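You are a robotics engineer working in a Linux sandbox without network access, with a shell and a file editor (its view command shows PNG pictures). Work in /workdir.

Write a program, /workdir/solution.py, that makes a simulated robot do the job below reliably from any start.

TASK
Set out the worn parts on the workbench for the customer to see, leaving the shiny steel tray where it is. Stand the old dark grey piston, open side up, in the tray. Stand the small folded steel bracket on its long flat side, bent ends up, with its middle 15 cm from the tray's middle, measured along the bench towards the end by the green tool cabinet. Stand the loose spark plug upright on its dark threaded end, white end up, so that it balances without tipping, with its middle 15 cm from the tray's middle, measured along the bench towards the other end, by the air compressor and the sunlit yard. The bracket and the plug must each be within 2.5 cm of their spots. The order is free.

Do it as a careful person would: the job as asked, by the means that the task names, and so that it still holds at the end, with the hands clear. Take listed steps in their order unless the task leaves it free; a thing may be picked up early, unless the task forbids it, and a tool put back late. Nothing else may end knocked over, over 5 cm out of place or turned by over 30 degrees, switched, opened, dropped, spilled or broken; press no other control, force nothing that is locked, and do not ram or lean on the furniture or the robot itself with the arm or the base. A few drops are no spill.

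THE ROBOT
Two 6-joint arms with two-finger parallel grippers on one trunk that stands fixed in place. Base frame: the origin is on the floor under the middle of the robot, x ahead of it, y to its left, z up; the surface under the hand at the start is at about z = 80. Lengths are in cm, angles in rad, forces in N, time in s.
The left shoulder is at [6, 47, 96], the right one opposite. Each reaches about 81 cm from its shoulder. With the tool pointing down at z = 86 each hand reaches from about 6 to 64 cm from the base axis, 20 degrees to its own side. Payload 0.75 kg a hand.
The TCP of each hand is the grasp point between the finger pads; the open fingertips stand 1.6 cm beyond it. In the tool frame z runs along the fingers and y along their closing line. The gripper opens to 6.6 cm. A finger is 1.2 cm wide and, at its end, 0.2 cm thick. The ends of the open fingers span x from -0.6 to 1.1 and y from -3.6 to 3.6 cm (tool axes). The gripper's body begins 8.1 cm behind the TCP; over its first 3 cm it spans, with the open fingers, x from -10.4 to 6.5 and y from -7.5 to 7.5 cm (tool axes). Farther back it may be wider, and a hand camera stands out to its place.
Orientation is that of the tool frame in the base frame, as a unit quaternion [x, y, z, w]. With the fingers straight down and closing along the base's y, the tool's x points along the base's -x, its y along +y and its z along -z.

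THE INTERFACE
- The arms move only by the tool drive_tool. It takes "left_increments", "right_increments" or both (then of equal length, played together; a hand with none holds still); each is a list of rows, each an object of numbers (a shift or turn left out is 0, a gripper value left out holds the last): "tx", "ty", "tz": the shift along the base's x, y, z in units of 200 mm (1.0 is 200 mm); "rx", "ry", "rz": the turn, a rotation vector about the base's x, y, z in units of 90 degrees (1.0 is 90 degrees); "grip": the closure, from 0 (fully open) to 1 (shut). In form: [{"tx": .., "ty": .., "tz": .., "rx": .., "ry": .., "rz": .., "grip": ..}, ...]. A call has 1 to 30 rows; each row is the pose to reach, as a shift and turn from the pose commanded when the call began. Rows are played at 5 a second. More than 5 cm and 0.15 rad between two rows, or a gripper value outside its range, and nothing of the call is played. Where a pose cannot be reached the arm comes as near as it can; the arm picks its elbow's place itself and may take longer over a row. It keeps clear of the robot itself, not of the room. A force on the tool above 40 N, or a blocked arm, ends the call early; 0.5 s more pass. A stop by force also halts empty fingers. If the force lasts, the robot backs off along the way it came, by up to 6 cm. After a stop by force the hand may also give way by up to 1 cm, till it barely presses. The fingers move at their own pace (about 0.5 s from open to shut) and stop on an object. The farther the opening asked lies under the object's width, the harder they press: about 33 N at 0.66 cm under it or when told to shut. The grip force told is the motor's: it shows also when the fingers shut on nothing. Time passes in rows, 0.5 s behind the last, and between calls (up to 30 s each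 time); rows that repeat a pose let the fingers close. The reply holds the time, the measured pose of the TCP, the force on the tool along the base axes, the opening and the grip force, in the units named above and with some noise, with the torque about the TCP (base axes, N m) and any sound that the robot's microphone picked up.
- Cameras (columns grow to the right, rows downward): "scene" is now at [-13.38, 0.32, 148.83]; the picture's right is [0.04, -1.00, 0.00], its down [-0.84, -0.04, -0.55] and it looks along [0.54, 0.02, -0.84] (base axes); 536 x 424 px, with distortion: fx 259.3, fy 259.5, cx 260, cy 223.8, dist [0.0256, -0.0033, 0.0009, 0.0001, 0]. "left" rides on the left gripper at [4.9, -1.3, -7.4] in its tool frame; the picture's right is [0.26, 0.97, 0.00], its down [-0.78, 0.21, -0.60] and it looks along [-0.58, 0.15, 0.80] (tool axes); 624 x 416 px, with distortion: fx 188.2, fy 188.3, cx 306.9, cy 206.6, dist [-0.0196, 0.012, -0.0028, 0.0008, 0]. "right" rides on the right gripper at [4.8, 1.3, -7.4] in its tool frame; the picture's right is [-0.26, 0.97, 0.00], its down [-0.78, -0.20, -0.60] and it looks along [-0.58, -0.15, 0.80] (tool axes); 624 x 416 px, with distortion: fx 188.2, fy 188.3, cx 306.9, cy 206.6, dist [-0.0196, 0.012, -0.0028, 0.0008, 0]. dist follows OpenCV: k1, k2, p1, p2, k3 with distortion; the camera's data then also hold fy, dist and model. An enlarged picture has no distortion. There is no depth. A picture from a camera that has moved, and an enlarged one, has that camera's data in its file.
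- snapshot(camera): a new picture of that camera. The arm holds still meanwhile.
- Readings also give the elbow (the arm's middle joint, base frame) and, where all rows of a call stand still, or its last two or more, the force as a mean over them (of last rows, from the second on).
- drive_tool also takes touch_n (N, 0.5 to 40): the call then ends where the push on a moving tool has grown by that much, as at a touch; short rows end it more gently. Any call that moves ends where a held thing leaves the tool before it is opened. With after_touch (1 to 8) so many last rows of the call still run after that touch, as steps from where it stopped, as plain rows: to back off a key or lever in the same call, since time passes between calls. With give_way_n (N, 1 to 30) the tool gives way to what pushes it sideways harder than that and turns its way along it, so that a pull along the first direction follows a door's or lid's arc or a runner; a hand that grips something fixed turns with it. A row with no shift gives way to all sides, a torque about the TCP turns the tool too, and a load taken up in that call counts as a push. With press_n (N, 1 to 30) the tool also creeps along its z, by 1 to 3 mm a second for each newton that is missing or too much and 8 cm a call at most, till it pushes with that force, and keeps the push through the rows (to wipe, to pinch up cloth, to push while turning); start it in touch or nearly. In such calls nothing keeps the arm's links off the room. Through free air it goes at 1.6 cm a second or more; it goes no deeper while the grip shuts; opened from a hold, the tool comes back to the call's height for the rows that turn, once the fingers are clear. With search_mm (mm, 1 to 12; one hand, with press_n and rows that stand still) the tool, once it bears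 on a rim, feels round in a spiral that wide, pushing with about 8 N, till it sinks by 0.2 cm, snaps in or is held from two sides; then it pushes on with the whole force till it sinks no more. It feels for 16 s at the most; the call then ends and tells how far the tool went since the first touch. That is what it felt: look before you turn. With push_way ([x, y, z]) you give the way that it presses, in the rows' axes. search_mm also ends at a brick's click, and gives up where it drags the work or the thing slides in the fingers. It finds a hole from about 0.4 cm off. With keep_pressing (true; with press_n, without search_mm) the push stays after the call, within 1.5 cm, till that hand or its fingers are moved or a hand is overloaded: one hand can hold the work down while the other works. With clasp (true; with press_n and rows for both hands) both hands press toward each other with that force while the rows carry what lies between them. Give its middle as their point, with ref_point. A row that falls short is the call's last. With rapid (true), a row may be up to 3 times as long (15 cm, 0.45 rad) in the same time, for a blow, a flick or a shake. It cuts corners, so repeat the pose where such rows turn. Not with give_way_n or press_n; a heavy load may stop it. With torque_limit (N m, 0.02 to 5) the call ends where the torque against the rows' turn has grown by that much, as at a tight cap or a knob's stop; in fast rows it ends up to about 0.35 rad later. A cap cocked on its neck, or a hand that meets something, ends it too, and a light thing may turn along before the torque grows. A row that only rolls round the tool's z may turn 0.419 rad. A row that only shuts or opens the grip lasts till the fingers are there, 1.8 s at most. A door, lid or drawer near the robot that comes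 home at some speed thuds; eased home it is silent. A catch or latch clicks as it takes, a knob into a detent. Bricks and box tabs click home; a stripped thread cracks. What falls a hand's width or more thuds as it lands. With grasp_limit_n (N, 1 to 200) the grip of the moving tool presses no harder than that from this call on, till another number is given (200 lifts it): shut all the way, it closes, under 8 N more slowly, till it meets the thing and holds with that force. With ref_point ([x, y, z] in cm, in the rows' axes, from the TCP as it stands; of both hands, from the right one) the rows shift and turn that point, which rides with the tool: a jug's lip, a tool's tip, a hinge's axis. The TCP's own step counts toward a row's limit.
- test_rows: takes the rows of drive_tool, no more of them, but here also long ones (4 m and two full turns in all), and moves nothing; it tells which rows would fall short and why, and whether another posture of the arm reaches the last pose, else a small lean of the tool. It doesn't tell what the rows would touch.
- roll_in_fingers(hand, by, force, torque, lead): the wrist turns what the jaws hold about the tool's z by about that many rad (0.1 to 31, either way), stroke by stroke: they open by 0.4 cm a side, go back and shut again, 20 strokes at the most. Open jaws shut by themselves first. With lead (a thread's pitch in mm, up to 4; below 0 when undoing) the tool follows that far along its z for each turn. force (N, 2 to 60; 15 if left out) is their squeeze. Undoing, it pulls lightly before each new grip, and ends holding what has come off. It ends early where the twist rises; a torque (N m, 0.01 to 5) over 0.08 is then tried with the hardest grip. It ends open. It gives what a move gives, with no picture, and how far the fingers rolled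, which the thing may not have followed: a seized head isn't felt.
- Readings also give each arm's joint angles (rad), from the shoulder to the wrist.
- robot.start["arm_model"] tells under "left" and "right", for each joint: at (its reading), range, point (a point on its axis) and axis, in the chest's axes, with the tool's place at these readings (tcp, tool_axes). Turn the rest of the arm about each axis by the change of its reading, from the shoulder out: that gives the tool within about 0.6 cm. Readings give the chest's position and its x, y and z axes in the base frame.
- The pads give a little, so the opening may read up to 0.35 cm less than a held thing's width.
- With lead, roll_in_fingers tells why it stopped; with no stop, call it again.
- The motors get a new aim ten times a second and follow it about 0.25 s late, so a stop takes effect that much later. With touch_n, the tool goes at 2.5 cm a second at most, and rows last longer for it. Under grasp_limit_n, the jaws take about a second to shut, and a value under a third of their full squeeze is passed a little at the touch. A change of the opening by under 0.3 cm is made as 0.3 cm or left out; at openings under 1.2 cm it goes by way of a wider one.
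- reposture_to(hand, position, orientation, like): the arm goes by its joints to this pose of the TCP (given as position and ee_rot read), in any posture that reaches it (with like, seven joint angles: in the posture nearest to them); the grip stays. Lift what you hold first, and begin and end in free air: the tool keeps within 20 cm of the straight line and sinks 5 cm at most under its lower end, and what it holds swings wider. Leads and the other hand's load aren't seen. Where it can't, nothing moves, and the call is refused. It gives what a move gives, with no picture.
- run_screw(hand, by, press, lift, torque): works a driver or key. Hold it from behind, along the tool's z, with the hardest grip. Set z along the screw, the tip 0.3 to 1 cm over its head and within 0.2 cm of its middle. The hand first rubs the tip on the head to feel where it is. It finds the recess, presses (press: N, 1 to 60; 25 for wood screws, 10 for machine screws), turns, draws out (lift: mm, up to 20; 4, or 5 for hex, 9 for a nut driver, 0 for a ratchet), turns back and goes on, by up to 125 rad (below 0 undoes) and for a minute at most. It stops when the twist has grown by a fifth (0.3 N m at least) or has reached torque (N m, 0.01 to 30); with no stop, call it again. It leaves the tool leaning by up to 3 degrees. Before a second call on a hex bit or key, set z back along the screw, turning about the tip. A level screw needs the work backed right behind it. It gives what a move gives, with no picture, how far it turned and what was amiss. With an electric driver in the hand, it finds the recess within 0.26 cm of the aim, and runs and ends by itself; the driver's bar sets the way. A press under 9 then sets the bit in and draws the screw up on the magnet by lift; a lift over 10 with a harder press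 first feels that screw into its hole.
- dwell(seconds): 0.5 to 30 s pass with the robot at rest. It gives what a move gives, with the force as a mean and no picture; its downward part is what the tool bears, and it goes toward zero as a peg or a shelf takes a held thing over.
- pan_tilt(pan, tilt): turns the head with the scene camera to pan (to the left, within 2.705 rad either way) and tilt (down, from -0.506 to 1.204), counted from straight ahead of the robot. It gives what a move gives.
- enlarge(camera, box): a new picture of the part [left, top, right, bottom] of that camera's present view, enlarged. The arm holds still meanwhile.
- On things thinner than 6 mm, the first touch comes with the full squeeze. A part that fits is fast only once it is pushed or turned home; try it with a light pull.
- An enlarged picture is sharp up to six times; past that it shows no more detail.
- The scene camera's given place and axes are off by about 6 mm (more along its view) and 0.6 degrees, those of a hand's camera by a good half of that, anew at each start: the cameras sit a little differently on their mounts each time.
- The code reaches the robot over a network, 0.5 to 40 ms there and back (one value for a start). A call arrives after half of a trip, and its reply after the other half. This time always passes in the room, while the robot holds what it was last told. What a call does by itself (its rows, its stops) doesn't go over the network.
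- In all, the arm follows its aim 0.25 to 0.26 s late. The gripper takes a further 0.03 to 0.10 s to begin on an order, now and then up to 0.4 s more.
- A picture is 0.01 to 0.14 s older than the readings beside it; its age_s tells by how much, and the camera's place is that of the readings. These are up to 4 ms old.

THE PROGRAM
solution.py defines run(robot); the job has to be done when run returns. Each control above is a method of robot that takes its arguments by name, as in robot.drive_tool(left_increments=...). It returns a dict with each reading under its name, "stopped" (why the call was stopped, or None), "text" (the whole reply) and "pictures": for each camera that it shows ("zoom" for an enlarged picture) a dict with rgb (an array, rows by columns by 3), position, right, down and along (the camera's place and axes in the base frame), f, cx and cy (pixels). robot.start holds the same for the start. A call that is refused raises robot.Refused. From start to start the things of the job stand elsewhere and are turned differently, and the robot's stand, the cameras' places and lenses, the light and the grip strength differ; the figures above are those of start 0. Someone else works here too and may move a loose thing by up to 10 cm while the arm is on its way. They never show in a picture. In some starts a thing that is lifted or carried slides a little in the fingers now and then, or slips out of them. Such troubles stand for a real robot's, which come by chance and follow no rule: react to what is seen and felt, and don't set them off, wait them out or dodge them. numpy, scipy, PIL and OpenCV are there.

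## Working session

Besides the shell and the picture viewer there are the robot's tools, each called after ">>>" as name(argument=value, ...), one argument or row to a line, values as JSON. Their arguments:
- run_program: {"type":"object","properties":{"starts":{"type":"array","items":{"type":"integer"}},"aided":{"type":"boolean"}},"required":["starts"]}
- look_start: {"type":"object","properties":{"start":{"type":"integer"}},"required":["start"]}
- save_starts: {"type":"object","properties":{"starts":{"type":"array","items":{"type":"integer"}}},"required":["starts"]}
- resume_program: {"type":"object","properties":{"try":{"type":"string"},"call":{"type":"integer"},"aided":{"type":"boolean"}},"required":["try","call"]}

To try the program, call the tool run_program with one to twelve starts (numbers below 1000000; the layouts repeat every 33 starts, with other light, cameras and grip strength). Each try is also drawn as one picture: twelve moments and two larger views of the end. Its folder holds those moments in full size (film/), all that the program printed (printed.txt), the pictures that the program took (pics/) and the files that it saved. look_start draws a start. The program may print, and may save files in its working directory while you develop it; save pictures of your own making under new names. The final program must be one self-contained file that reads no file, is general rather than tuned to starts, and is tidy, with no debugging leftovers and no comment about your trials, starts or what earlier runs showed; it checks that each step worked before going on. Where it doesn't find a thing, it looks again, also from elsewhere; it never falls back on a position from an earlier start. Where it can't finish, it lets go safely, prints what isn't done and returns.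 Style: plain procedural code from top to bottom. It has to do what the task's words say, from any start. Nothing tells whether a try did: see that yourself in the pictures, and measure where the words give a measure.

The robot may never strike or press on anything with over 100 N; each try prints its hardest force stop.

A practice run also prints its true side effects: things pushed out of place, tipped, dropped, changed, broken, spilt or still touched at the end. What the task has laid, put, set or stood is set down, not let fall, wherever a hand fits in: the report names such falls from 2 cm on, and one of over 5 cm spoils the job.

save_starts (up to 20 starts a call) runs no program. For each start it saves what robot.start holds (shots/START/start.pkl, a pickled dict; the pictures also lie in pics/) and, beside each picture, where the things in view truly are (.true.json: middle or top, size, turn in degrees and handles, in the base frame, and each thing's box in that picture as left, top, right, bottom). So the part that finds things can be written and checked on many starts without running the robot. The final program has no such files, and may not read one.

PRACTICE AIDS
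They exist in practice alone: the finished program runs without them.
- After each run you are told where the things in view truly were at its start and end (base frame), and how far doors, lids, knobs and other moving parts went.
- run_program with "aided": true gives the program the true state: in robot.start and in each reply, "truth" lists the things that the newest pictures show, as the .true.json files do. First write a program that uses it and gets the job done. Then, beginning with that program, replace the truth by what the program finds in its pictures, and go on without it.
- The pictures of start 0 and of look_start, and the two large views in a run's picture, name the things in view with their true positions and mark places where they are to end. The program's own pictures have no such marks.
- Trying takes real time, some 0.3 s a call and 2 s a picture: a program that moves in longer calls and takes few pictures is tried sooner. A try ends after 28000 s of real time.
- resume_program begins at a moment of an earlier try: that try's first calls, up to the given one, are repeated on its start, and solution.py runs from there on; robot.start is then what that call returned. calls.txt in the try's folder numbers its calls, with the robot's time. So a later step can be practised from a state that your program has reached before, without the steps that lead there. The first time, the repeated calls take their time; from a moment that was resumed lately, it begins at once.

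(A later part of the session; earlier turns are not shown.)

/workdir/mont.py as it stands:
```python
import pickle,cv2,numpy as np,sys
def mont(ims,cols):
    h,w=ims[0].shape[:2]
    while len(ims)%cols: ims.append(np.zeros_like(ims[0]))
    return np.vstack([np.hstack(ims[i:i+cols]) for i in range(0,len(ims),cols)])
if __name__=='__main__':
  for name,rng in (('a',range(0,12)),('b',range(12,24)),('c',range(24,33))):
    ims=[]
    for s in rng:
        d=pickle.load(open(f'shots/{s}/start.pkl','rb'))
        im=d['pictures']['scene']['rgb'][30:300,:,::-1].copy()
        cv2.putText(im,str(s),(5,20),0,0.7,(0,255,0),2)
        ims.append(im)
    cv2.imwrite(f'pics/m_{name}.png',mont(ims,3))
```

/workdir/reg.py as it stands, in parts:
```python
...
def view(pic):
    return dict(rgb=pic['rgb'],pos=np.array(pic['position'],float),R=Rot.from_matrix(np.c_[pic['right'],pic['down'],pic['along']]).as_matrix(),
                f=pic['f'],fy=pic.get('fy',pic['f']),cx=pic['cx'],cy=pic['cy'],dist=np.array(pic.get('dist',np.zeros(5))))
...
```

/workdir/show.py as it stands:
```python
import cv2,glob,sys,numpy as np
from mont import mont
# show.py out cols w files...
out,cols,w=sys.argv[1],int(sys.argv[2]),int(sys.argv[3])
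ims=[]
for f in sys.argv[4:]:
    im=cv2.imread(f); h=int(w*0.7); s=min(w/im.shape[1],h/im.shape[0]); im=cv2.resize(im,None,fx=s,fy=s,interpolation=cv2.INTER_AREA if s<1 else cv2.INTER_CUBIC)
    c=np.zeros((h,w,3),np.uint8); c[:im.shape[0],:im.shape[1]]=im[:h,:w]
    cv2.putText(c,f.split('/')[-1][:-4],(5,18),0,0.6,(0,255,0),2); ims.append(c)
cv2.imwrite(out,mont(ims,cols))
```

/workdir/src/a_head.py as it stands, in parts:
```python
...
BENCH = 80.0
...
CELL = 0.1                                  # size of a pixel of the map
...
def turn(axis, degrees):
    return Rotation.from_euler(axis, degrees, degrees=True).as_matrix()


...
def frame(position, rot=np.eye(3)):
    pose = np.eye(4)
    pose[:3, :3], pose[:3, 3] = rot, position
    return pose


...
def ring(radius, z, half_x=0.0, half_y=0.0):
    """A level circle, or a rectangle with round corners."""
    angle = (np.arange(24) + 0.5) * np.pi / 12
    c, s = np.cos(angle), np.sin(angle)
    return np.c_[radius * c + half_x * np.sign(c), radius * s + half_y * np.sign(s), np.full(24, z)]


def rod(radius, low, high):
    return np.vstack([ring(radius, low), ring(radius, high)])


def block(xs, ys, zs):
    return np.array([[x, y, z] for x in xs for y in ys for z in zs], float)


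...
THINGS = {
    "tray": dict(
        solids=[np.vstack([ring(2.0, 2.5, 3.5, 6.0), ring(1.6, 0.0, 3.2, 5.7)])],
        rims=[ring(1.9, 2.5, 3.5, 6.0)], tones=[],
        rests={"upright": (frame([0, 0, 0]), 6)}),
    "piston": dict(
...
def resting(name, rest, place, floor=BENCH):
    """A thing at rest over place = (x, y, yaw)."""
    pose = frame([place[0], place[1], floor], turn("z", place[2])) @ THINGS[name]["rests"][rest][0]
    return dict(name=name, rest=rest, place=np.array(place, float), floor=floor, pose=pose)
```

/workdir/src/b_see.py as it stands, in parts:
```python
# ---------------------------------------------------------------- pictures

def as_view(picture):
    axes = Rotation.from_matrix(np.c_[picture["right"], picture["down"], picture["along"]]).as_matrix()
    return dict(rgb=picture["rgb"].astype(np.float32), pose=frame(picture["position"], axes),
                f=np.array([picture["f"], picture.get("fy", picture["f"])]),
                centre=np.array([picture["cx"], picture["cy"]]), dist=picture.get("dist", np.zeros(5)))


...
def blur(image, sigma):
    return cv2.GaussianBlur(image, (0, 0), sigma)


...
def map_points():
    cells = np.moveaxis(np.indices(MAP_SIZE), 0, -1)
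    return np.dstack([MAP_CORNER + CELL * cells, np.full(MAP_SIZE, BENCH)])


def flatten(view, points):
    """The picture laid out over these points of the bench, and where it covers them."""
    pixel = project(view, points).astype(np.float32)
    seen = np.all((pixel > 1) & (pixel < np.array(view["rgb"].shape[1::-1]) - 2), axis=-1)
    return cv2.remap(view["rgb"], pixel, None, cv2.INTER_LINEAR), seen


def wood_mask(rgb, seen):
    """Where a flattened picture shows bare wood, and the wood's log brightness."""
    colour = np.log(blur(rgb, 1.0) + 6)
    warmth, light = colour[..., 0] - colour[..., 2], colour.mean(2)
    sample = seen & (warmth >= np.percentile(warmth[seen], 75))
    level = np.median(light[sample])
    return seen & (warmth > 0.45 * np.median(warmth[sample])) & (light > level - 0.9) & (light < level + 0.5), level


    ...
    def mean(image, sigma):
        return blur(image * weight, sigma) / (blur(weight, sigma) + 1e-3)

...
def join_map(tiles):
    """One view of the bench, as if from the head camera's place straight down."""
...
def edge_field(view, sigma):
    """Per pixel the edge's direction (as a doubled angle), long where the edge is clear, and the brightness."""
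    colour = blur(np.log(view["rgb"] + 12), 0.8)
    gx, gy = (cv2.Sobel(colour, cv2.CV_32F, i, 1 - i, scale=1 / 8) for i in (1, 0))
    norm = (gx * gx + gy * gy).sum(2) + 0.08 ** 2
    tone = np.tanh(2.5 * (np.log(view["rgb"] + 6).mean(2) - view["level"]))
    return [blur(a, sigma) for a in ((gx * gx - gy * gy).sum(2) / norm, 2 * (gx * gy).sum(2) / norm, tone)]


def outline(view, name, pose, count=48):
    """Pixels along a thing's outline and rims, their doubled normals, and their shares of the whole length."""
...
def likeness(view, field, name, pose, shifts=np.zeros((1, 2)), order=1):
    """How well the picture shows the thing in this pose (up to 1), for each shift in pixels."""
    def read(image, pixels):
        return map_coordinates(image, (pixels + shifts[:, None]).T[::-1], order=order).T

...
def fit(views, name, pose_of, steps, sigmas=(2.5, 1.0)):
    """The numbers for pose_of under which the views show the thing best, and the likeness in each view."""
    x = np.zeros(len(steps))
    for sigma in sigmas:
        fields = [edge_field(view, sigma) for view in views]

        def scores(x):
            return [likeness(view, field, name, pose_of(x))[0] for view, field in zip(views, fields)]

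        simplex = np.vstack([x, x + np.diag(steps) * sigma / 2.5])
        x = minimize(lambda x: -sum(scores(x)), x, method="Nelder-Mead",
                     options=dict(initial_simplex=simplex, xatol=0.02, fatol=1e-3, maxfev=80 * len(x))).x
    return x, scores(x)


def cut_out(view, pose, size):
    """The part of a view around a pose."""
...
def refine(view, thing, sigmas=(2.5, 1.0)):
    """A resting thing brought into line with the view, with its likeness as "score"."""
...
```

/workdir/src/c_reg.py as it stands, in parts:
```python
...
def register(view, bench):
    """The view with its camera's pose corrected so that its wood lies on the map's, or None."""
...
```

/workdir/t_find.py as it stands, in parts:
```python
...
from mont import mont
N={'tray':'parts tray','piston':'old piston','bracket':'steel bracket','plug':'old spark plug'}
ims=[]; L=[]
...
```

View /workdir/runs/008_start0/film.png

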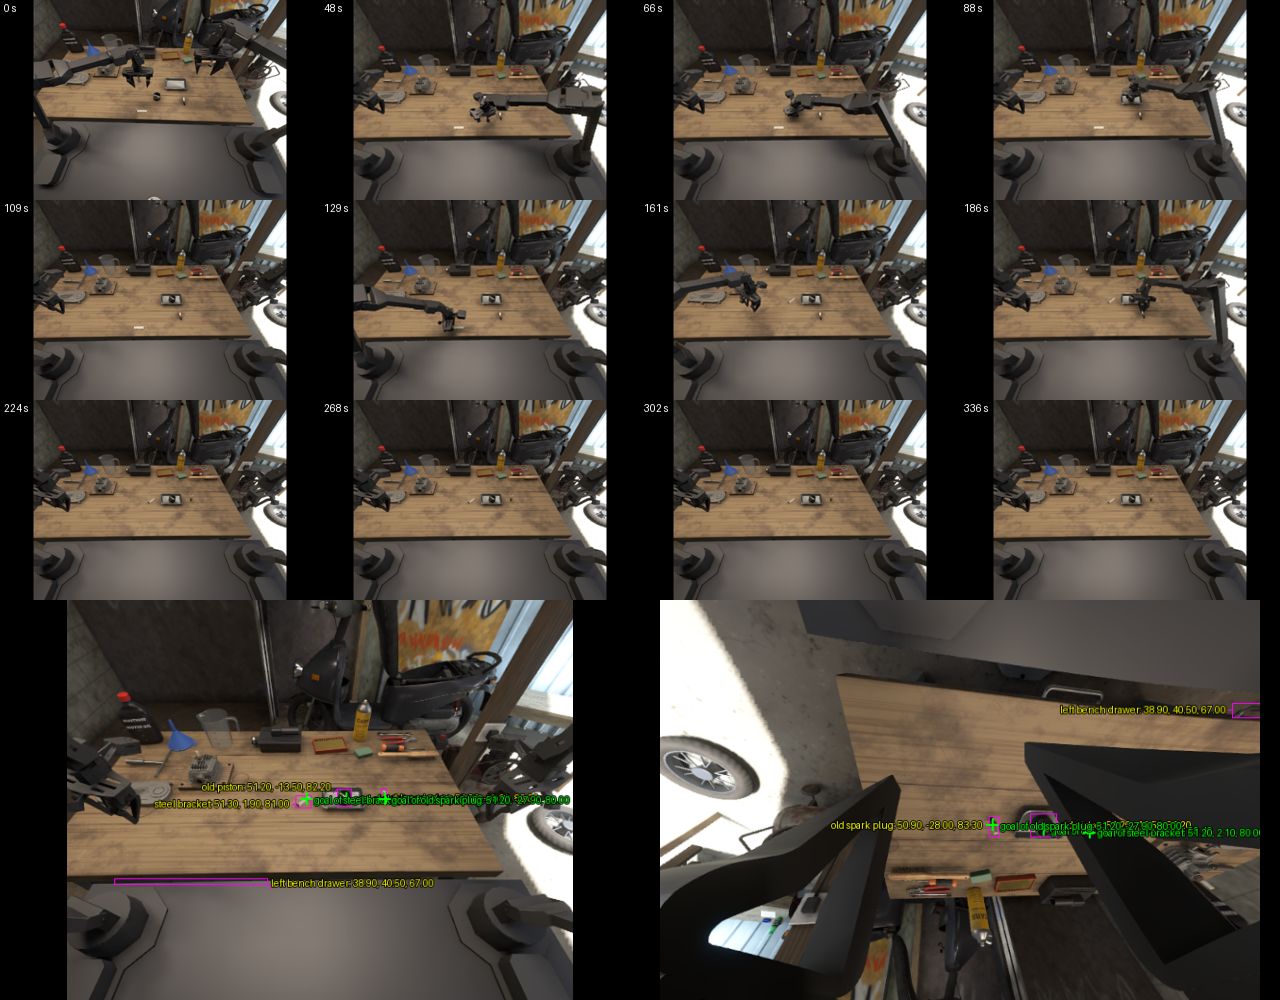

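```bash
cd /workdir && sed -i 's/^def note(\*a): .*/def note(*a): open("log.txt", "a").write((f"{time.process_time() - T0:5.0f} " + " ".join(str(np.round(x, 2)) if isinstance(x, (float, np.ndarray)) else str(x) for x in a) + "\\n").replace("np.float64", "").replace("array", "").replace("upright", "up"))  #D/' src/a_head.py; grep -v "   drive\|   off" runs/008_start0/log.txt | sed 's/np.float64//g' | cut -c1-420 | sed -n '/PLAN plug/,$p' | head -52; ls runs/008_start0/*.png | head -40; grep -v "   drive\|   off" runs/008_start7/log.txt | sed 's/np.float64//g'| cut -c1-200 | sed -n '/PLAN/,$p' | head -42
```

```text
   46 PLAN plug right upright [ 49.92 -26.2   90.  ] lean 25.0 65.0
   46  travel right 24 [ 22.03 -42.05 107.99] [ 37.4  -16.45  85.88]
   46   settle 0 [ 0.  0.  0.  0. -0.  0.]
   46   settle 0 [ 0.18  0.27  0.07  0.51 -0.3   0.14]
   47   locate (266, 287) change [ 0.19  0.12 -0.26  0.63  0.02  0.77]
   47   seen plug [ 0.09 -0.    0.16] 0.65
   47   settle 2 [-0.03 -0.04  0.07 -0.42  0.26 -0.17]
   47   locate (198, 223) change [ 0.04  0.03  0.07 -0.04 -0.08 -0.06]
   48   seen plug [ 0.02 -0.   -0.09] 0.65
   48   settle 1 [ 0.   -0.01 -0.12 -0.42  0.34 -0.42]
   48   locate (153, 176) change [-0.05 -0.04  0.11 -0.06 -0.07 -0.07]
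   48   seen plug [-0.01 -0.    0.04] 0.65
   48   settle 1 [ 0.03 -0.01  0.03 -0.25  0.41 -0.38]
   48  travel right 30 [ 37.47 -16.44  84.19] [ 49.91 -27.04  88.07]
   48   settle 2 [-0.04 -0.07  0.04  1.35 -2.33 -0.03]
   49   locate (176, 213) change [ 0.17  0.08 -0.07 -0.64 -1.45 -0.43]
   50   locate (121, 142) change [ 0.16 -0.05  0.07 -0.4  -1.24 -0.48]
   50   locate (115, 129) change [ 0.13 -0.1   0.13 -1.08 -0.91 -0.24]
   51   locate (109, 132) change [ 0.04 -0.19  0.06 -0.95 -0.74 -0.49]
   51   locate (96, 101) change [-0.1  -0.16  0.06 -1.1   0.13 -0.46]
   51   settle 0 [ 0.15  0.24  0.09  0.71 -0.15  0.57]
   52   locate (95, 99) change [ 0.13 -0.08 -0.01 -0.03 -0.48 -0.11]
   52   measure [ 0.04 -0.15  0.01] [-0.9  -0.05] [0.31 0.45]
   53   measure [0.1  0.25 0.09] [ 5.68 -1.77] [0.22 0.15]
   53   measure [ 0.03 -0.15  0.02] [10.58 -0.12] [0.31 0.45]
   53   plug at [ 50.05 -26.86  82.6 ] tilt [-0.54  1.66]
   53   settle 3 [-0.04 -0.06 -0.04 -0.13  0.8   0.18]
   54   locate (89, 89) change [ 0.02 -0.01 -0.02 -0.24  0.01 -0.11]
   54   measure [-0.02 -0.01 -0.06] [-0.1 -0.2] [0.31 0.46]
   55   measure [ 0.23 -0.1   0.81] [-9.61  3.58] [0.18 0.33]
   55   measure [-0.03 -0.   -0.05] [11.36 -0.62] [0.31 0.46]
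   55   plug at [ 50.07 -26.34  81.39] tilt [-1.27  0.24]
   55   settle 2 [ 0.09 -0.09  0.13  0.15 -0.72  0.06]
   56   locate (80, 85) change [-0.    0.01  0.01 -0.04  0.1   0.1 ]
   56   measure [ 0.02 -0.03  0.02] [0.3 0.3] [0.35 0.45]
   56   measure [ 0.02 -0.04  0.02] [-11.15   0.56] [0.35 0.45]
   57   measure [ 0.02 -0.03  0.02] [11.79  0.02] [0.35 0.45]
   57   plug at [ 49.77 -26.29  80.57] tilt [ 0.93 -0.18]
   57   lowered [-0.04 -0.09 -0.09 -0.44 -0.99 -0.14]
   57   locate (78, 78) change [-0.02 -0.03 -0.01  0.01 -0.   -0.06]
   58   measure [0.02 0.02 0.01] [0.04 0.19] [0.38 0.44]
   58   measure [ 0.3  -0.07  0.87] [-9.61  4.14] [0.23 0.32]
   59   measure [0.01 0.03 0.01] [11.44 -0.08] [0.38 0.44]
   59   plug at [ 49.87 -26.21  79.98] tilt [ 1.04 -0.45]
   59  travel right 24 [ 49.84 -26.81  92.48] [ 22. -42. 108.]
   59   settle 2 [-0.12 -0.02  0.01  0.05 -2.02  0.43]
   59   settle 0 [-0.07 -0.08 -0.    0.48 -0.13 -0.98]
   60  expected tray ('upright', array([ 49.79, -11.2 ,   0.9 ]), (0.71))
   60  expected piston ('upright', array([ 49.93, -11.86,   0.03]), (0.82))
   60  expected bracket ('upright', array([ 49.84,   3.49, 135.11]), (0.65))
   60  expected plug ('upright', array([ 49.95, -26.2 ,  93.19]), (0.5))
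   69 search plug [('l', [51.1, -12.1, 30.7], (0.44)), ('l', [51.1, -12.1, 30.7], (0.44)), ('l', [49.2, 3.5, 319.4], (0.44)), ('l', [67.7, 40.5, 4.0], (0.43)), ('l', [69.8, 42.5, 171.0], (0.43)), ('l', [68.6, 41.5, 4.0], (0.43)), ('l', [67.7, 40.8, 185.2], (0.43)), ('l', [67.7, 40.8, 185.2], (0.43))]
runs/008_start0/film.png
runs/008_start0/k01_survey_tray.png
runs/008_start0/k02_survey_piston.png
runs/008_start0/k03_survey_bracket.png
runs/008_start0/k04_survey_plug.png
runs/008_start0/k05_take_piston.png
runs/008_start0/k06_take_piston.png
runs/008_start0/k07_take_piston.png
runs/008_start0/k08_survey_tray.png
runs/008_start0/k09_survey_piston.png
runs/008_start0/k10_survey_bracket.png
runs/008_start0/k11_survey_plug.png
runs/008_start0/k12_take_bracket.png
runs/008_start0/k13_take_bracket.png
runs/008_start0/k14_take_bracket.png
runs/008_start0/k15_survey_tray.png
runs/008_start0/k16_survey_piston.png
runs/008_start0/k17_survey_bracket.png
runs/008_start0/k18_survey_plug.png
runs/008_start0/k19_take_plug.png
runs/008_start0/k20_take_plug.png
runs/008_start0/k21_take_plug.png
runs/008_start0/k22_near.png
runs/008_start0/k23_far.png
runs/008_start0/k24_near.png
runs/008_start0/k25_far.png
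runs/008_start0/k26_near.png
runs/008_start0/k27_far.png
runs/008_start0/k28_near.png
runs/008_start0/k29_far.png
runs/008_start0/k30_survey_tray.png
runs/008_start0/k31_survey_piston.png
runs/008_start0/k32_survey_bracket.png
runs/008_start0/k33_survey_tray.png
runs/008_start0/k34_survey_piston.png
runs/008_start0/k35_survey_bracket.png
runs/008_start0/k36_survey_tray.png
runs/008_start0/k37_survey_piston.png
runs/008_start0/k38_survey_bracket.png
runs/008_start0/k39_survey_tray.png
   31 PLAN piston right upright [ 60.92 -10.03  30.  ] lean 30.0 30.0
   31  travel right 14 [ 21.89 -42.2  108.6 ] [ 33. -33.  88.]
   31   settle 0 [-0.  0. -0. -0.  0.  0.]
   31   settle 0 [ 0.    0.    0.08  0.23 -0.11  0.11]
   31  calibrate right [ 0.03 -0.1  -0.3 ] [ 0.13  0.51 -0.11 -0.46]
   31  travel right 14 [ 33.   -33.    87.92] [ 46.71 -12.55  89.49]
   31   settle 0 [ 0.  0.  0.  0. -0. -0.]
   31   settle 0 [-0.09 -0.06 -0.02  0.   -0.19 -0.  ]
   32   locate (304, 315) change [-1.07 -0.38  0.08  3.43  0.59  0.4 ]
   32   seen piston [ 0.01 -0.05 -6.  ] 0.77
   32   settle 1 [ 0.   -0.03 -0.11 -0.54 -0.07 -0.14]
   33   locate (224, 241) change [ 0.02 -0.01 -0.06 -0.03  0.19 -0.07]
   33   seen piston [  0.02   0.02 -15.65] 0.79
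   33   settle 5 [ 0.1   0.05  0.04  0.03 -0.44  0.09]
   33   locate FAILED
   33   locate FAILED
   33   locate FAILED
   33   locate FAILED
   33 SETBACK the hand could not tell where it is
   33  travel right 24 [ 46.53 -12.61  90.5 ] [ 22. -42. 108.]
   33   settle 2 [-0.02 -0.09  0.02  1.19 -1.05 -0.21]
   33   settle 0 [ 0.14 -0.04  0.26 -0.19 -0.78 -0.07]
   35  expected tray ('upright', array([ 60.91, -10.04,   0.5 ]), (0.75))
   35  expected piston ('upright', array([ 46.41, -12.47, -10.36]), (0.79))
   35  expected bracket ('upright', array([35.64,  7.96, 90.01]), (0.73))
   35  expected plug ('lying', array([ 35.68, -23.75, 360.01]), (0.65))
   35 survey {'tray': ('upright', [60.91, -10.04, 0.5], (0.75)), 'piston': ('upright', [46.41, -12.47, -10.36], (0.79)), 'bracket': ('upright', [35.64, 7.96, 90.01], (0.73)), 'plug': ('lying', [35.68,
   36 PLAN piston right upright [ 60.91 -10.04  30.  ] lean 30.0 30.0
   36  travel right 25 [ 21.86 -41.96 107.74] [ 46.71 -12.55  89.49]
   36   settle 0 [-0.  0.  0. -0.  0. -0.]
   36   settle 0 [ 0.06  0.09  0.27  0.47 -0.24  0.32]
   36   locate (257, 277) change [-0.04  0.02 -0.   -0.01  0.02  0.19]
   36   seen piston [-2.19  0.23 19.56] 0.21
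   36 SETBACK the piston is not where it was seen
   37  travel right 23 [ 46.58 -12.5   89.16] [ 22. -42. 108.]
   37   settle 0 [-0.  0.  0.  0. -0.  0.]
   37   settle 0 [ 0.28  0.12  0.33  0.38 -0.58  0.11]
   38  expected tray ('upright', array([ 60.92, -10.03,   0.57]), (0.75))
   38  expected piston None
   41 search piston [('l', [61.2, 33.3, 290.5], (0.44)), ('l', [50.3, -20.2, 157.7], (0.48)), ('l', [70.8, 39.5, 116.4], (0.53)), ('l', [59.9, 39.6, 97.7], (0.5)), ('l', [62.9, 33.9, 287.5], (0.51)), 
   41  expected bracket ('upright', array([35.64,  7.96, 90.01]), (0.73))
   41  expected plug ('lying', array([ 35.67, -23.75, 360.  ]), (0.65))
```

```bash
cd /workdir && python show.py pics/z.png 5 380 runs/008_start0/k0[57]* runs/008_start0/k1[24]* runs/008_start0/k17* runs/008_start0/k2[16789]* runs/008_start7/k0[56]* $(ls runs/008_start7/pics/*_right.png | sed -n '3,5p')
```

```text
(no output)
```

View /workdir/pics/z.png

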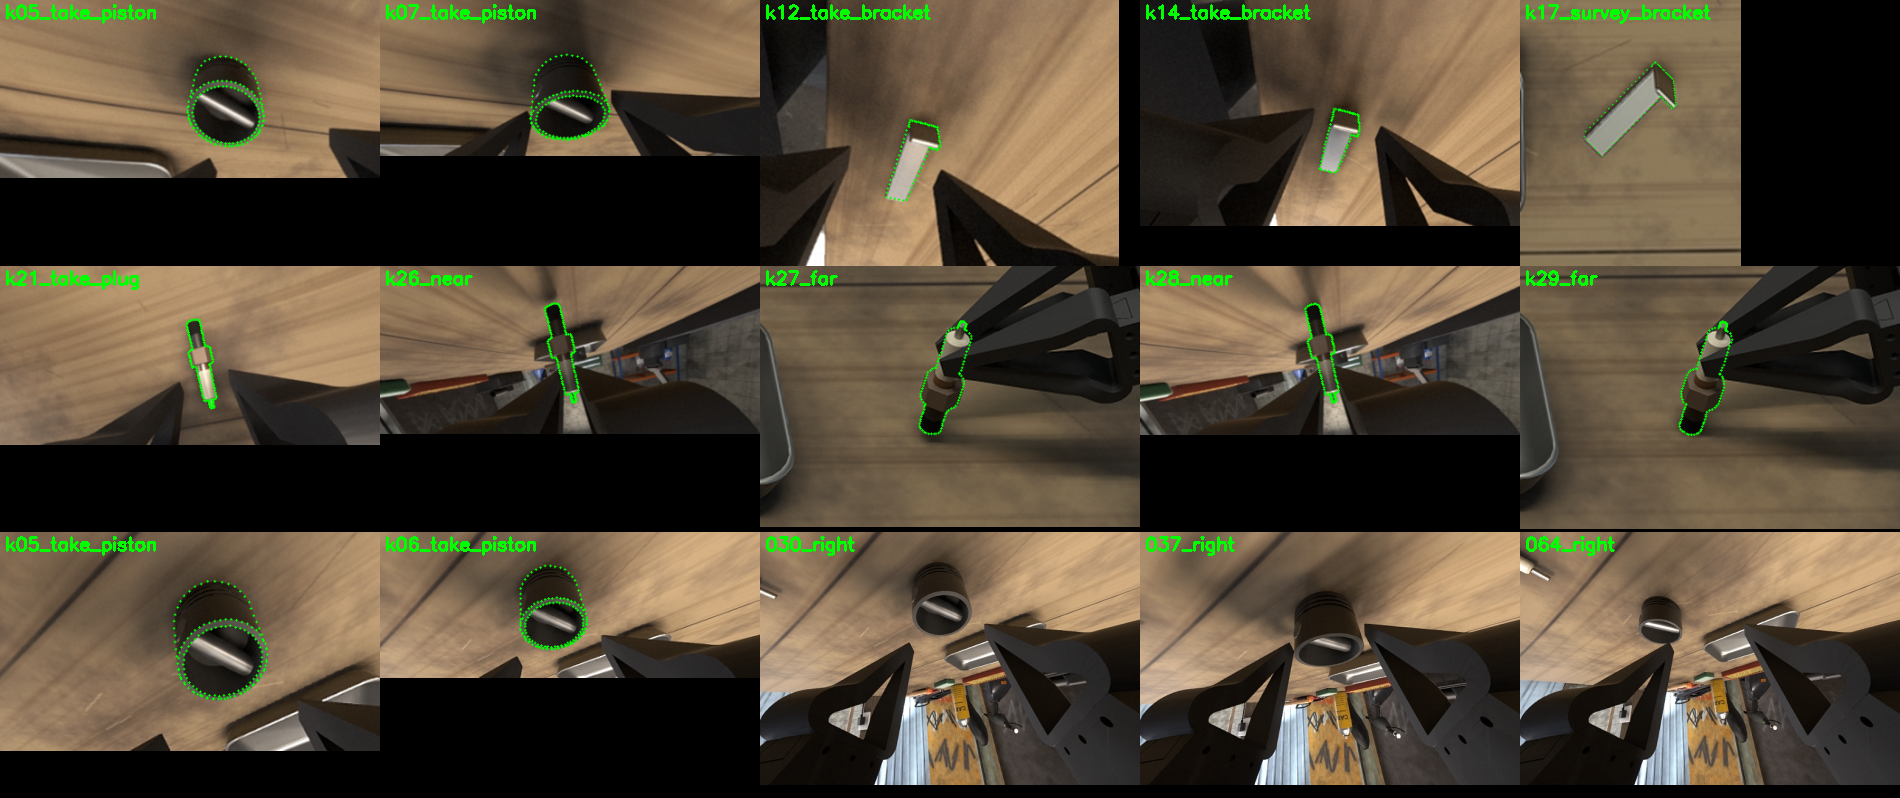

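```bash
cd /workdir && cat > off.py <<'E'
import pickle,sys,time,glob,json,os
exec(''.join(open(f).read() for f in sorted(glob.glob('/workdir/src/*.py'))))
from mont import mont
def note(*a): print(*a)
def keep(*a): pass
def pic(f):
    d=json.load(open(f[:-4]+'.json')); d['rgb']=cv2.imread(f)[...,::-1].copy(); return d
def pics(run): return sorted(glob.glob(f'/workdir/runs/{run}/pics/*.png'))
def map_before(run,n):
    P=pics(run); best=None
    for i,f in enumerate(P):
        if f.endswith('scene.png') and int(os.path.basename(f).split('_')[0])<n and all(g.endswith('zoom.png') for g in P[i+1:i+10]) and len(P[i+1:i+10])==9: best=i
    return join_map([as_view(pic(f)) for f in P[best+1:best+10]])
E
cat runs/008_start7/pics/037_right.json; python - <<'E'
exec(open('/workdir/off.py').read())
M=map_before('008_start7',37)
v0=as_view(pic('runs/008_start7/pics/030_right.png')); w0=register(v0,M); print(w0['agreed'])
v=as_view(pic('runs/008_start7/pics/037_right.png')); v['pose']=v['pose']@inv(v0['pose'])@w0['pose']
eye=v['pose'][:3,3]; points=map_points(); rgb,seen=flatten(v,points); d=norm(points-eye,axis=2)
seen&=d**2<0.45*188*(eye[2]-BENCH); seen&=(points-eye)@v['pose'][:3,2]>0.3*d
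wood,level=wood_mask(rgb,seen); print(np.exp(level),np.exp(w0['level']))
c=np.log(blur(rgb,1)+6); warm=c[...,0]-c[...,2]
cv2.imwrite('pics/z.png',np.hstack([rgb[...,::-1]*seen[...,None],255*wood[...,None].repeat(3,2),(200*warm*seen)[...,None].repeat(3,2)])[100:600].clip(0,255).astype(np.uint8)[:,np.r_[200:700,1240:1740,2280:2780]])
E
```

```text
{"position": [40.41, -8.62, 87.04], "right": [0.4722, 0.8781, 0.0771], "down": [0.3004, -0.2425, 0.9225], "along": [0.8287, -0.4125, -0.3782], "f": 188.2, "cx": 306.9, "cy": 206.6, "fy": 188.3, "dist": [-0.0196, 0.012, -0.0028, 0.0008, 0], "model": "radial", "age_s": 0.038}(224, 241)
58.923565 136.1084
```

View /workdir/pics/z.png

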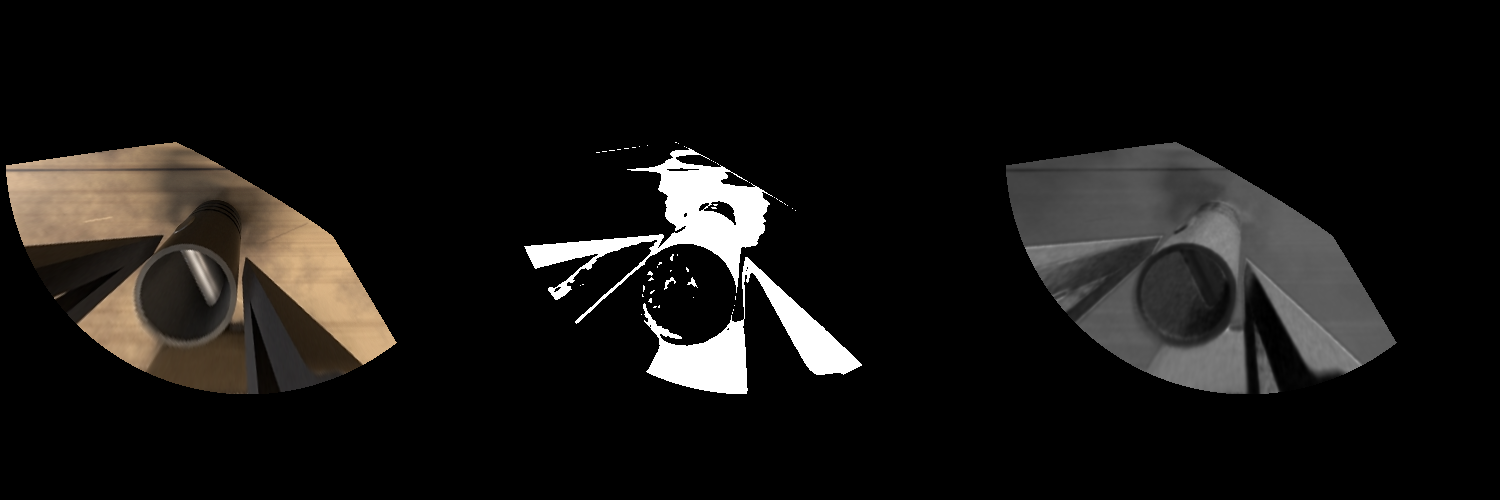

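```bash
cd /workdir && python - <<'E'
p='/workdir/src/b_see.py'; s=open(p).read()
s=s.replace('''    sample = seen & (warmth >= np.percentile(warmth[seen], 75))
    level = np.median(light[sample])
    return seen & (warmth > 0.45 * np.median(warmth[sample])) & (light > level - 0.9) & (light < level + 0.5), level''','''    glow = rgb[..., 0] - rgb[..., 2]
    sample = seen & (glow >= np.percentile(glow[seen], 70))
    level = np.median(light[sample])
    return seen & (warmth > 0.45 * np.median(warmth[sample])) & (light > level - 0.9) & (light < level + 0.35), level''')
open(p,'w').write(s)
E
python - <<'E'
exec(open('/workdir/off.py').read())
run='008_start7'; last=None
for f in pics(run):
    if f.endswith('right.png') and '000' not in f:
        n=int(os.path.basename(f)[:3])
        if n>200: break
        M=map_before(run,n); v=as_view(pic(f)); w=register(dict(v,pose=v['pose']@last) if last is not None else v,M)
        print(f[-14:],w and w['agreed'],w and np.exp(w['level']))
        if w: last=inv(v['pose'])@w['pose']
M=map_before('008_start0',330); t=refine(M,resting('plug','upright',[49.9,-26.2,0]),(4,2,1)); print(t['score'],np.exp(M['level']))
v=cut_out(M,t['pose'],9); im=cv2.resize(v['rgb'][...,::-1].astype(np.uint8),None,fx=3,fy=3,interpolation=cv2.INTER_CUBIC); im2=im.copy()
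p,_,s=outline(v,'plug',t['pose'])
for q in p[s>0]: cv2.circle(im2,tuple(((q+0.5)*3-0.5).round().astype(int).tolist()),1,(0,255,0),-1)
F=edge_field(v,1.0); e=cv2.resize(np.hypot(F[0],F[1])*255,None,fx=3,fy=3)[...,None].repeat(3,2).clip(0,255).astype(np.uint8)
cv2.imwrite('pics/z.png',np.hstack([im,im2,e]))
E
```

```text
/028_right.png (305, 315) 142.22276
/030_right.png (224, 236) 156.98509
/037_right.png (100, 113) 156.85617
/064_right.png (258, 273) 160.07928
/088_right.png (287, 294) 147.40059
/091_right.png (225, 227) 149.082
/093_right.png (113, 120) 146.15793
/119_right.png (293, 295) 156.69844
/126_right.png (233, 235) 140.74141
/129_right.png (104, 113) 149.58694
/154_right.png (293, 295) 154.90623
/157_right.png (224, 227) 148.55186
/159_right.png (101, 112) 149.90091
/185_right.png (290, 292) 137.02321
/188_right.png (229, 231) 150.38237
/190_right.png (110, 119) 153.12262
0.4899125244040683 117.2438
```

View /workdir/pics/z.png

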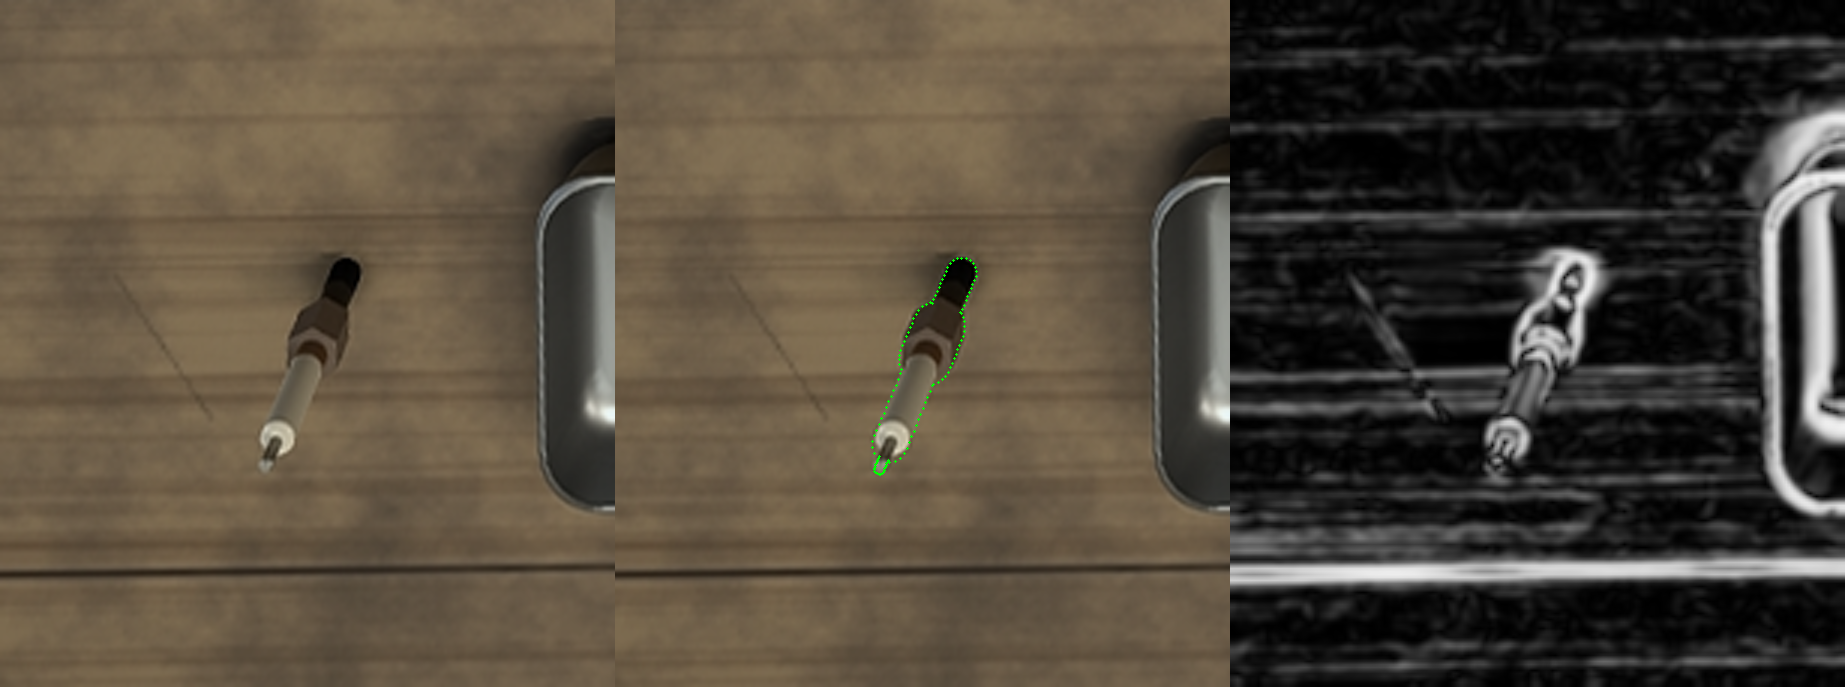

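```bash
cd /workdir && python - <<'E'
p='/workdir/src/b_see.py'; s=open(p).read()
s=s.replace('''    """Where a flattened picture shows bare wood, and the wood's log brightness."""''','''    """Where a flattened picture shows bare wood, and the wood's level of blue."""''')
s=s.replace('''    level = np.median(light[sample])
    return seen & (warmth > 0.45 * np.median(warmth[sample])) & (light > level - 0.9) & (light < level + 0.35), level''','''    light -= np.median(light[sample])
    wood = seen & (warmth > 0.45 * np.median(warmth[sample])) & (light > -0.9) & (light < 0.35)
    return wood, np.median(colour[..., 2][wood | sample])''')
s=s.replace('''    """Per pixel the edge's direction (as a doubled angle), long where the edge is clear, and the brightness."""
    colour = blur(np.log(view["rgb"] + 12), 0.8)
''','''    """Per pixel the edge's direction (as a doubled angle), long where the edge is clear, and how much paler
    than wood it is."""
    colour = blur(np.log(view["rgb"] + 12), 0.8)
    colour = np.dstack([colour, 3 * blur(colour[..., 0] - colour[..., 2], 0.8)])
''')
s=s.replace('''np.log(view["rgb"] + 6).mean(2) - view["level"]''','''np.log(view["rgb"][..., 2] + 6) - view["level"]''')
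s=s.replace("    norm = (gx * gx + gy * gy).sum(2) + 0.08 ** 2","    power = (gx * gx + gy * gy).sum(2) + 0.08 ** 2").replace(".sum(2) / norm",".sum(2) / power")
open(p,'w').write(s)
E
cat > t_dims.py <<'E'
exec(open('/workdir/off.py').read())
N={'tray':'parts tray','piston':'old piston','bracket':'steel bracket','plug':'old spark plug'}
name=sys.argv[1]; data=[]
for d in ('007_start1','007_start5','007_start8','007_start14','007_start19'):
    st,log=pickle.load(open(f'runs/{d}/log.pkl','rb')); tr=pickle.load(open(f'runs/{d}/moves.pkl','rb'))[1]
    M=join_map([as_view(r['pictures']['zoom']) for tag,cam,r,last in log if tag=='map'])
    c=tr[N[name]]['centre']; rest=list(THINGS[name]['rests'])[0]; yaw=90*(name=='bracket'); F=edge_field(M,2.)
    sh=np.mgrid[-24:25:2,-24:25:2].reshape(2,-1).T; sc=likeness(M,F,name,resting(name,rest,(c[0],c[1],yaw))['pose'],sh,0)
    t=refine(M,resting(name,rest,(*(c[:2]+CELL*sh[sc.argmax(),::-1]),yaw))); data.append([cut_out(M,t['pose'],11),t])
    for tag,cam,r,last in log:
        if tag=='h'+name and cam!='zoom':
            w=register(as_view(r['pictures'][cam]),M); u=refine(w,t,(4,2,1))
            if u['score']>0.4: data.append([cut_out(w,t['pose'],9),u])
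if name=='plug':
    M=map_before('008_start0',330); t=refine(M,resting('plug','upright',[49.9,-26.2,0]),(4,2,1)); data+=[[cut_out(M,t['pose'],11),t]]*3
if name=='bracket':
    M=map_before('008_start0',330); t=refine(M,resting('bracket','upright',[49.84,3.49,135]),(4,2,1)); data+=[[cut_out(M,t['pose'],11),t]]*2
print([round(t['score'],2) for v,t in data])
def setd(x):
    T=THINGS[name]
    if name=='plug': T['solids']=[rod(x[0],0,x[1]),rod(x[2],x[1],x[3]),rod(x[4],x[3],x[5]),rod(x[6],x[5],x[7])]; T['rests']['lying']=(frame([-3.3,0,x[8]],turn('y',90)),6)
    if name=='bracket': T['solids']=[block((-x[0],x[0]),(-x[1],x[1]),(0,x[2])),block((x[0]-x[3],x[0]),(-x[1],x[1]),(0,x[4]))]
    if name=='tray': T['solids']=[np.vstack([ring(x[0],x[1],x[2]-x[0],x[3]-x[0]),ring(x[4],0,x[5]-x[4],x[6]-x[4])])]; T['rims']=[ring(x[0]-0.1,x[1],x[2]-x[0],x[3]-x[0])]
x=np.array({'plug':[.5,1.95,.85,3.05,.535,5.85,.15,6.6,.8],'bracket':[3.35,.85,.3,.3,1.9],'tray':[2,2.5,5.5,8,1.6,4.8,7.3]}[name])
Fs=[edge_field(v,1.0) for v,t in data]
for it in range(4):
    def f(x):
        setd(x); return -np.mean([likeness(v,F,name,resting(name,t['rest'],t['place'])['pose'])[0] for (v,t),F in zip(data,Fs)])
    r=minimize(f,x,method='Nelder-Mead',options=dict(initial_simplex=np.vstack([x,x+0.12*np.eye(len(x))]),maxfev=350)); x=r.x; setd(x)
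    for e in data: e[1]=refine(e[0],e[1],(1.0,))
    print(x,r.fun,[round(float(t['score']),2) for v,t in data])
E
(python t_dims.py plug > /tmp/a.txt & (python t_dims.py bracket; python t_dims.py tray) > /tmp/b.txt; wait); cat /tmp/a.txt /tmp/b.txt | sed 's/np.float64//g'
```

```text
[(0.7), (0.66), (0.71), (0.69), (0.65), (0.71), (0.69), (0.65), (0.68), (0.7), (0.67), (0.72), (0.68), (0.65), (0.71), (0.6), (0.6), (0.6)]
[0.5  1.95 0.86 3.02 0.53 5.84 0.21 6.63 0.8 ] -0.6737074562017012 [0.7, 0.67, 0.72, 0.69, 0.66, 0.71, 0.69, 0.65, 0.68, 0.69, 0.68, 0.72, 0.68, 0.66, 0.71, 0.61, 0.61, 0.61]
[0.5  1.93 0.85 3.   0.53 5.83 0.21 6.62 0.8 ] -0.6751823065776108 [0.7, 0.67, 0.72, 0.69, 0.66, 0.72, 0.69, 0.65, 0.68, 0.69, 0.68, 0.72, 0.68, 0.66, 0.72, 0.61, 0.61, 0.61]
[0.5  1.92 0.86 2.99 0.53 5.82 0.21 6.61 0.8 ] -0.6759111617928674 [0.7, 0.67, 0.72, 0.69, 0.66, 0.72, 0.69, 0.66, 0.69, 0.69, 0.68, 0.72, 0.68, 0.66, 0.71, 0.61, 0.61, 0.61]
[0.5  1.92 0.85 2.98 0.53 5.82 0.21 6.6  0.8 ] -0.6762502894249324 [0.7, 0.67, 0.72, 0.69, 0.66, 0.72, 0.69, 0.66, 0.69, 0.69, 0.68, 0.73, 0.68, 0.66, 0.72, 0.61, 0.61, 0.61]
[(0.78), (0.75), (0.79), (0.72), (0.79), (0.68), (0.8), (0.69), (0.77), (0.61), (0.78), (0.78)]
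[3.35 0.77 0.4  0.19 1.81] -0.7584430490532479 [0.8, 0.76, 0.8, 0.74, 0.81, 0.7, 0.81, 0.71, 0.8, 0.63, 0.79, 0.79]
[3.35 0.78 0.38 0.13 1.83] -0.7649599590065344 [0.8, 0.76, 0.8, 0.75, 0.82, 0.71, 0.81, 0.7, 0.81, 0.64, 0.8, 0.8]
[3.36 0.77 0.36 0.13 1.8 ] -0.7666381954316198 [0.81, 0.76, 0.8, 0.74, 0.82, 0.7, 0.82, 0.71, 0.81, 0.63, 0.8, 0.8]
[3.36 0.77 0.35 0.13 1.8 ] -0.7679223106763509 [0.81, 0.76, 0.8, 0.74, 0.82, 0.71, 0.82, 0.71, 0.81, 0.63, 0.8, 0.8]
[(0.86), (0.86), (0.86), (0.86), (0.85)]
[1.85 2.52 5.49 7.92 1.5  5.11 7.56] -0.8830203867121519 [0.88, 0.89, 0.89, 0.89, 0.87]
[1.91 2.52 5.51 7.93 1.63 5.13 7.59] -0.8860189327517356 [0.88, 0.89, 0.9, 0.89, 0.87]
[1.92 2.52 5.51 7.93 1.64 5.12 7.59] -0.8866336808869217 [0.88, 0.89, 0.9, 0.89, 0.87]
[1.92 2.52 5.51 7.93 1.64 5.12 7.59] -0.8866509105904804 [0.88, 0.89, 0.9, 0.89, 0.87]
```

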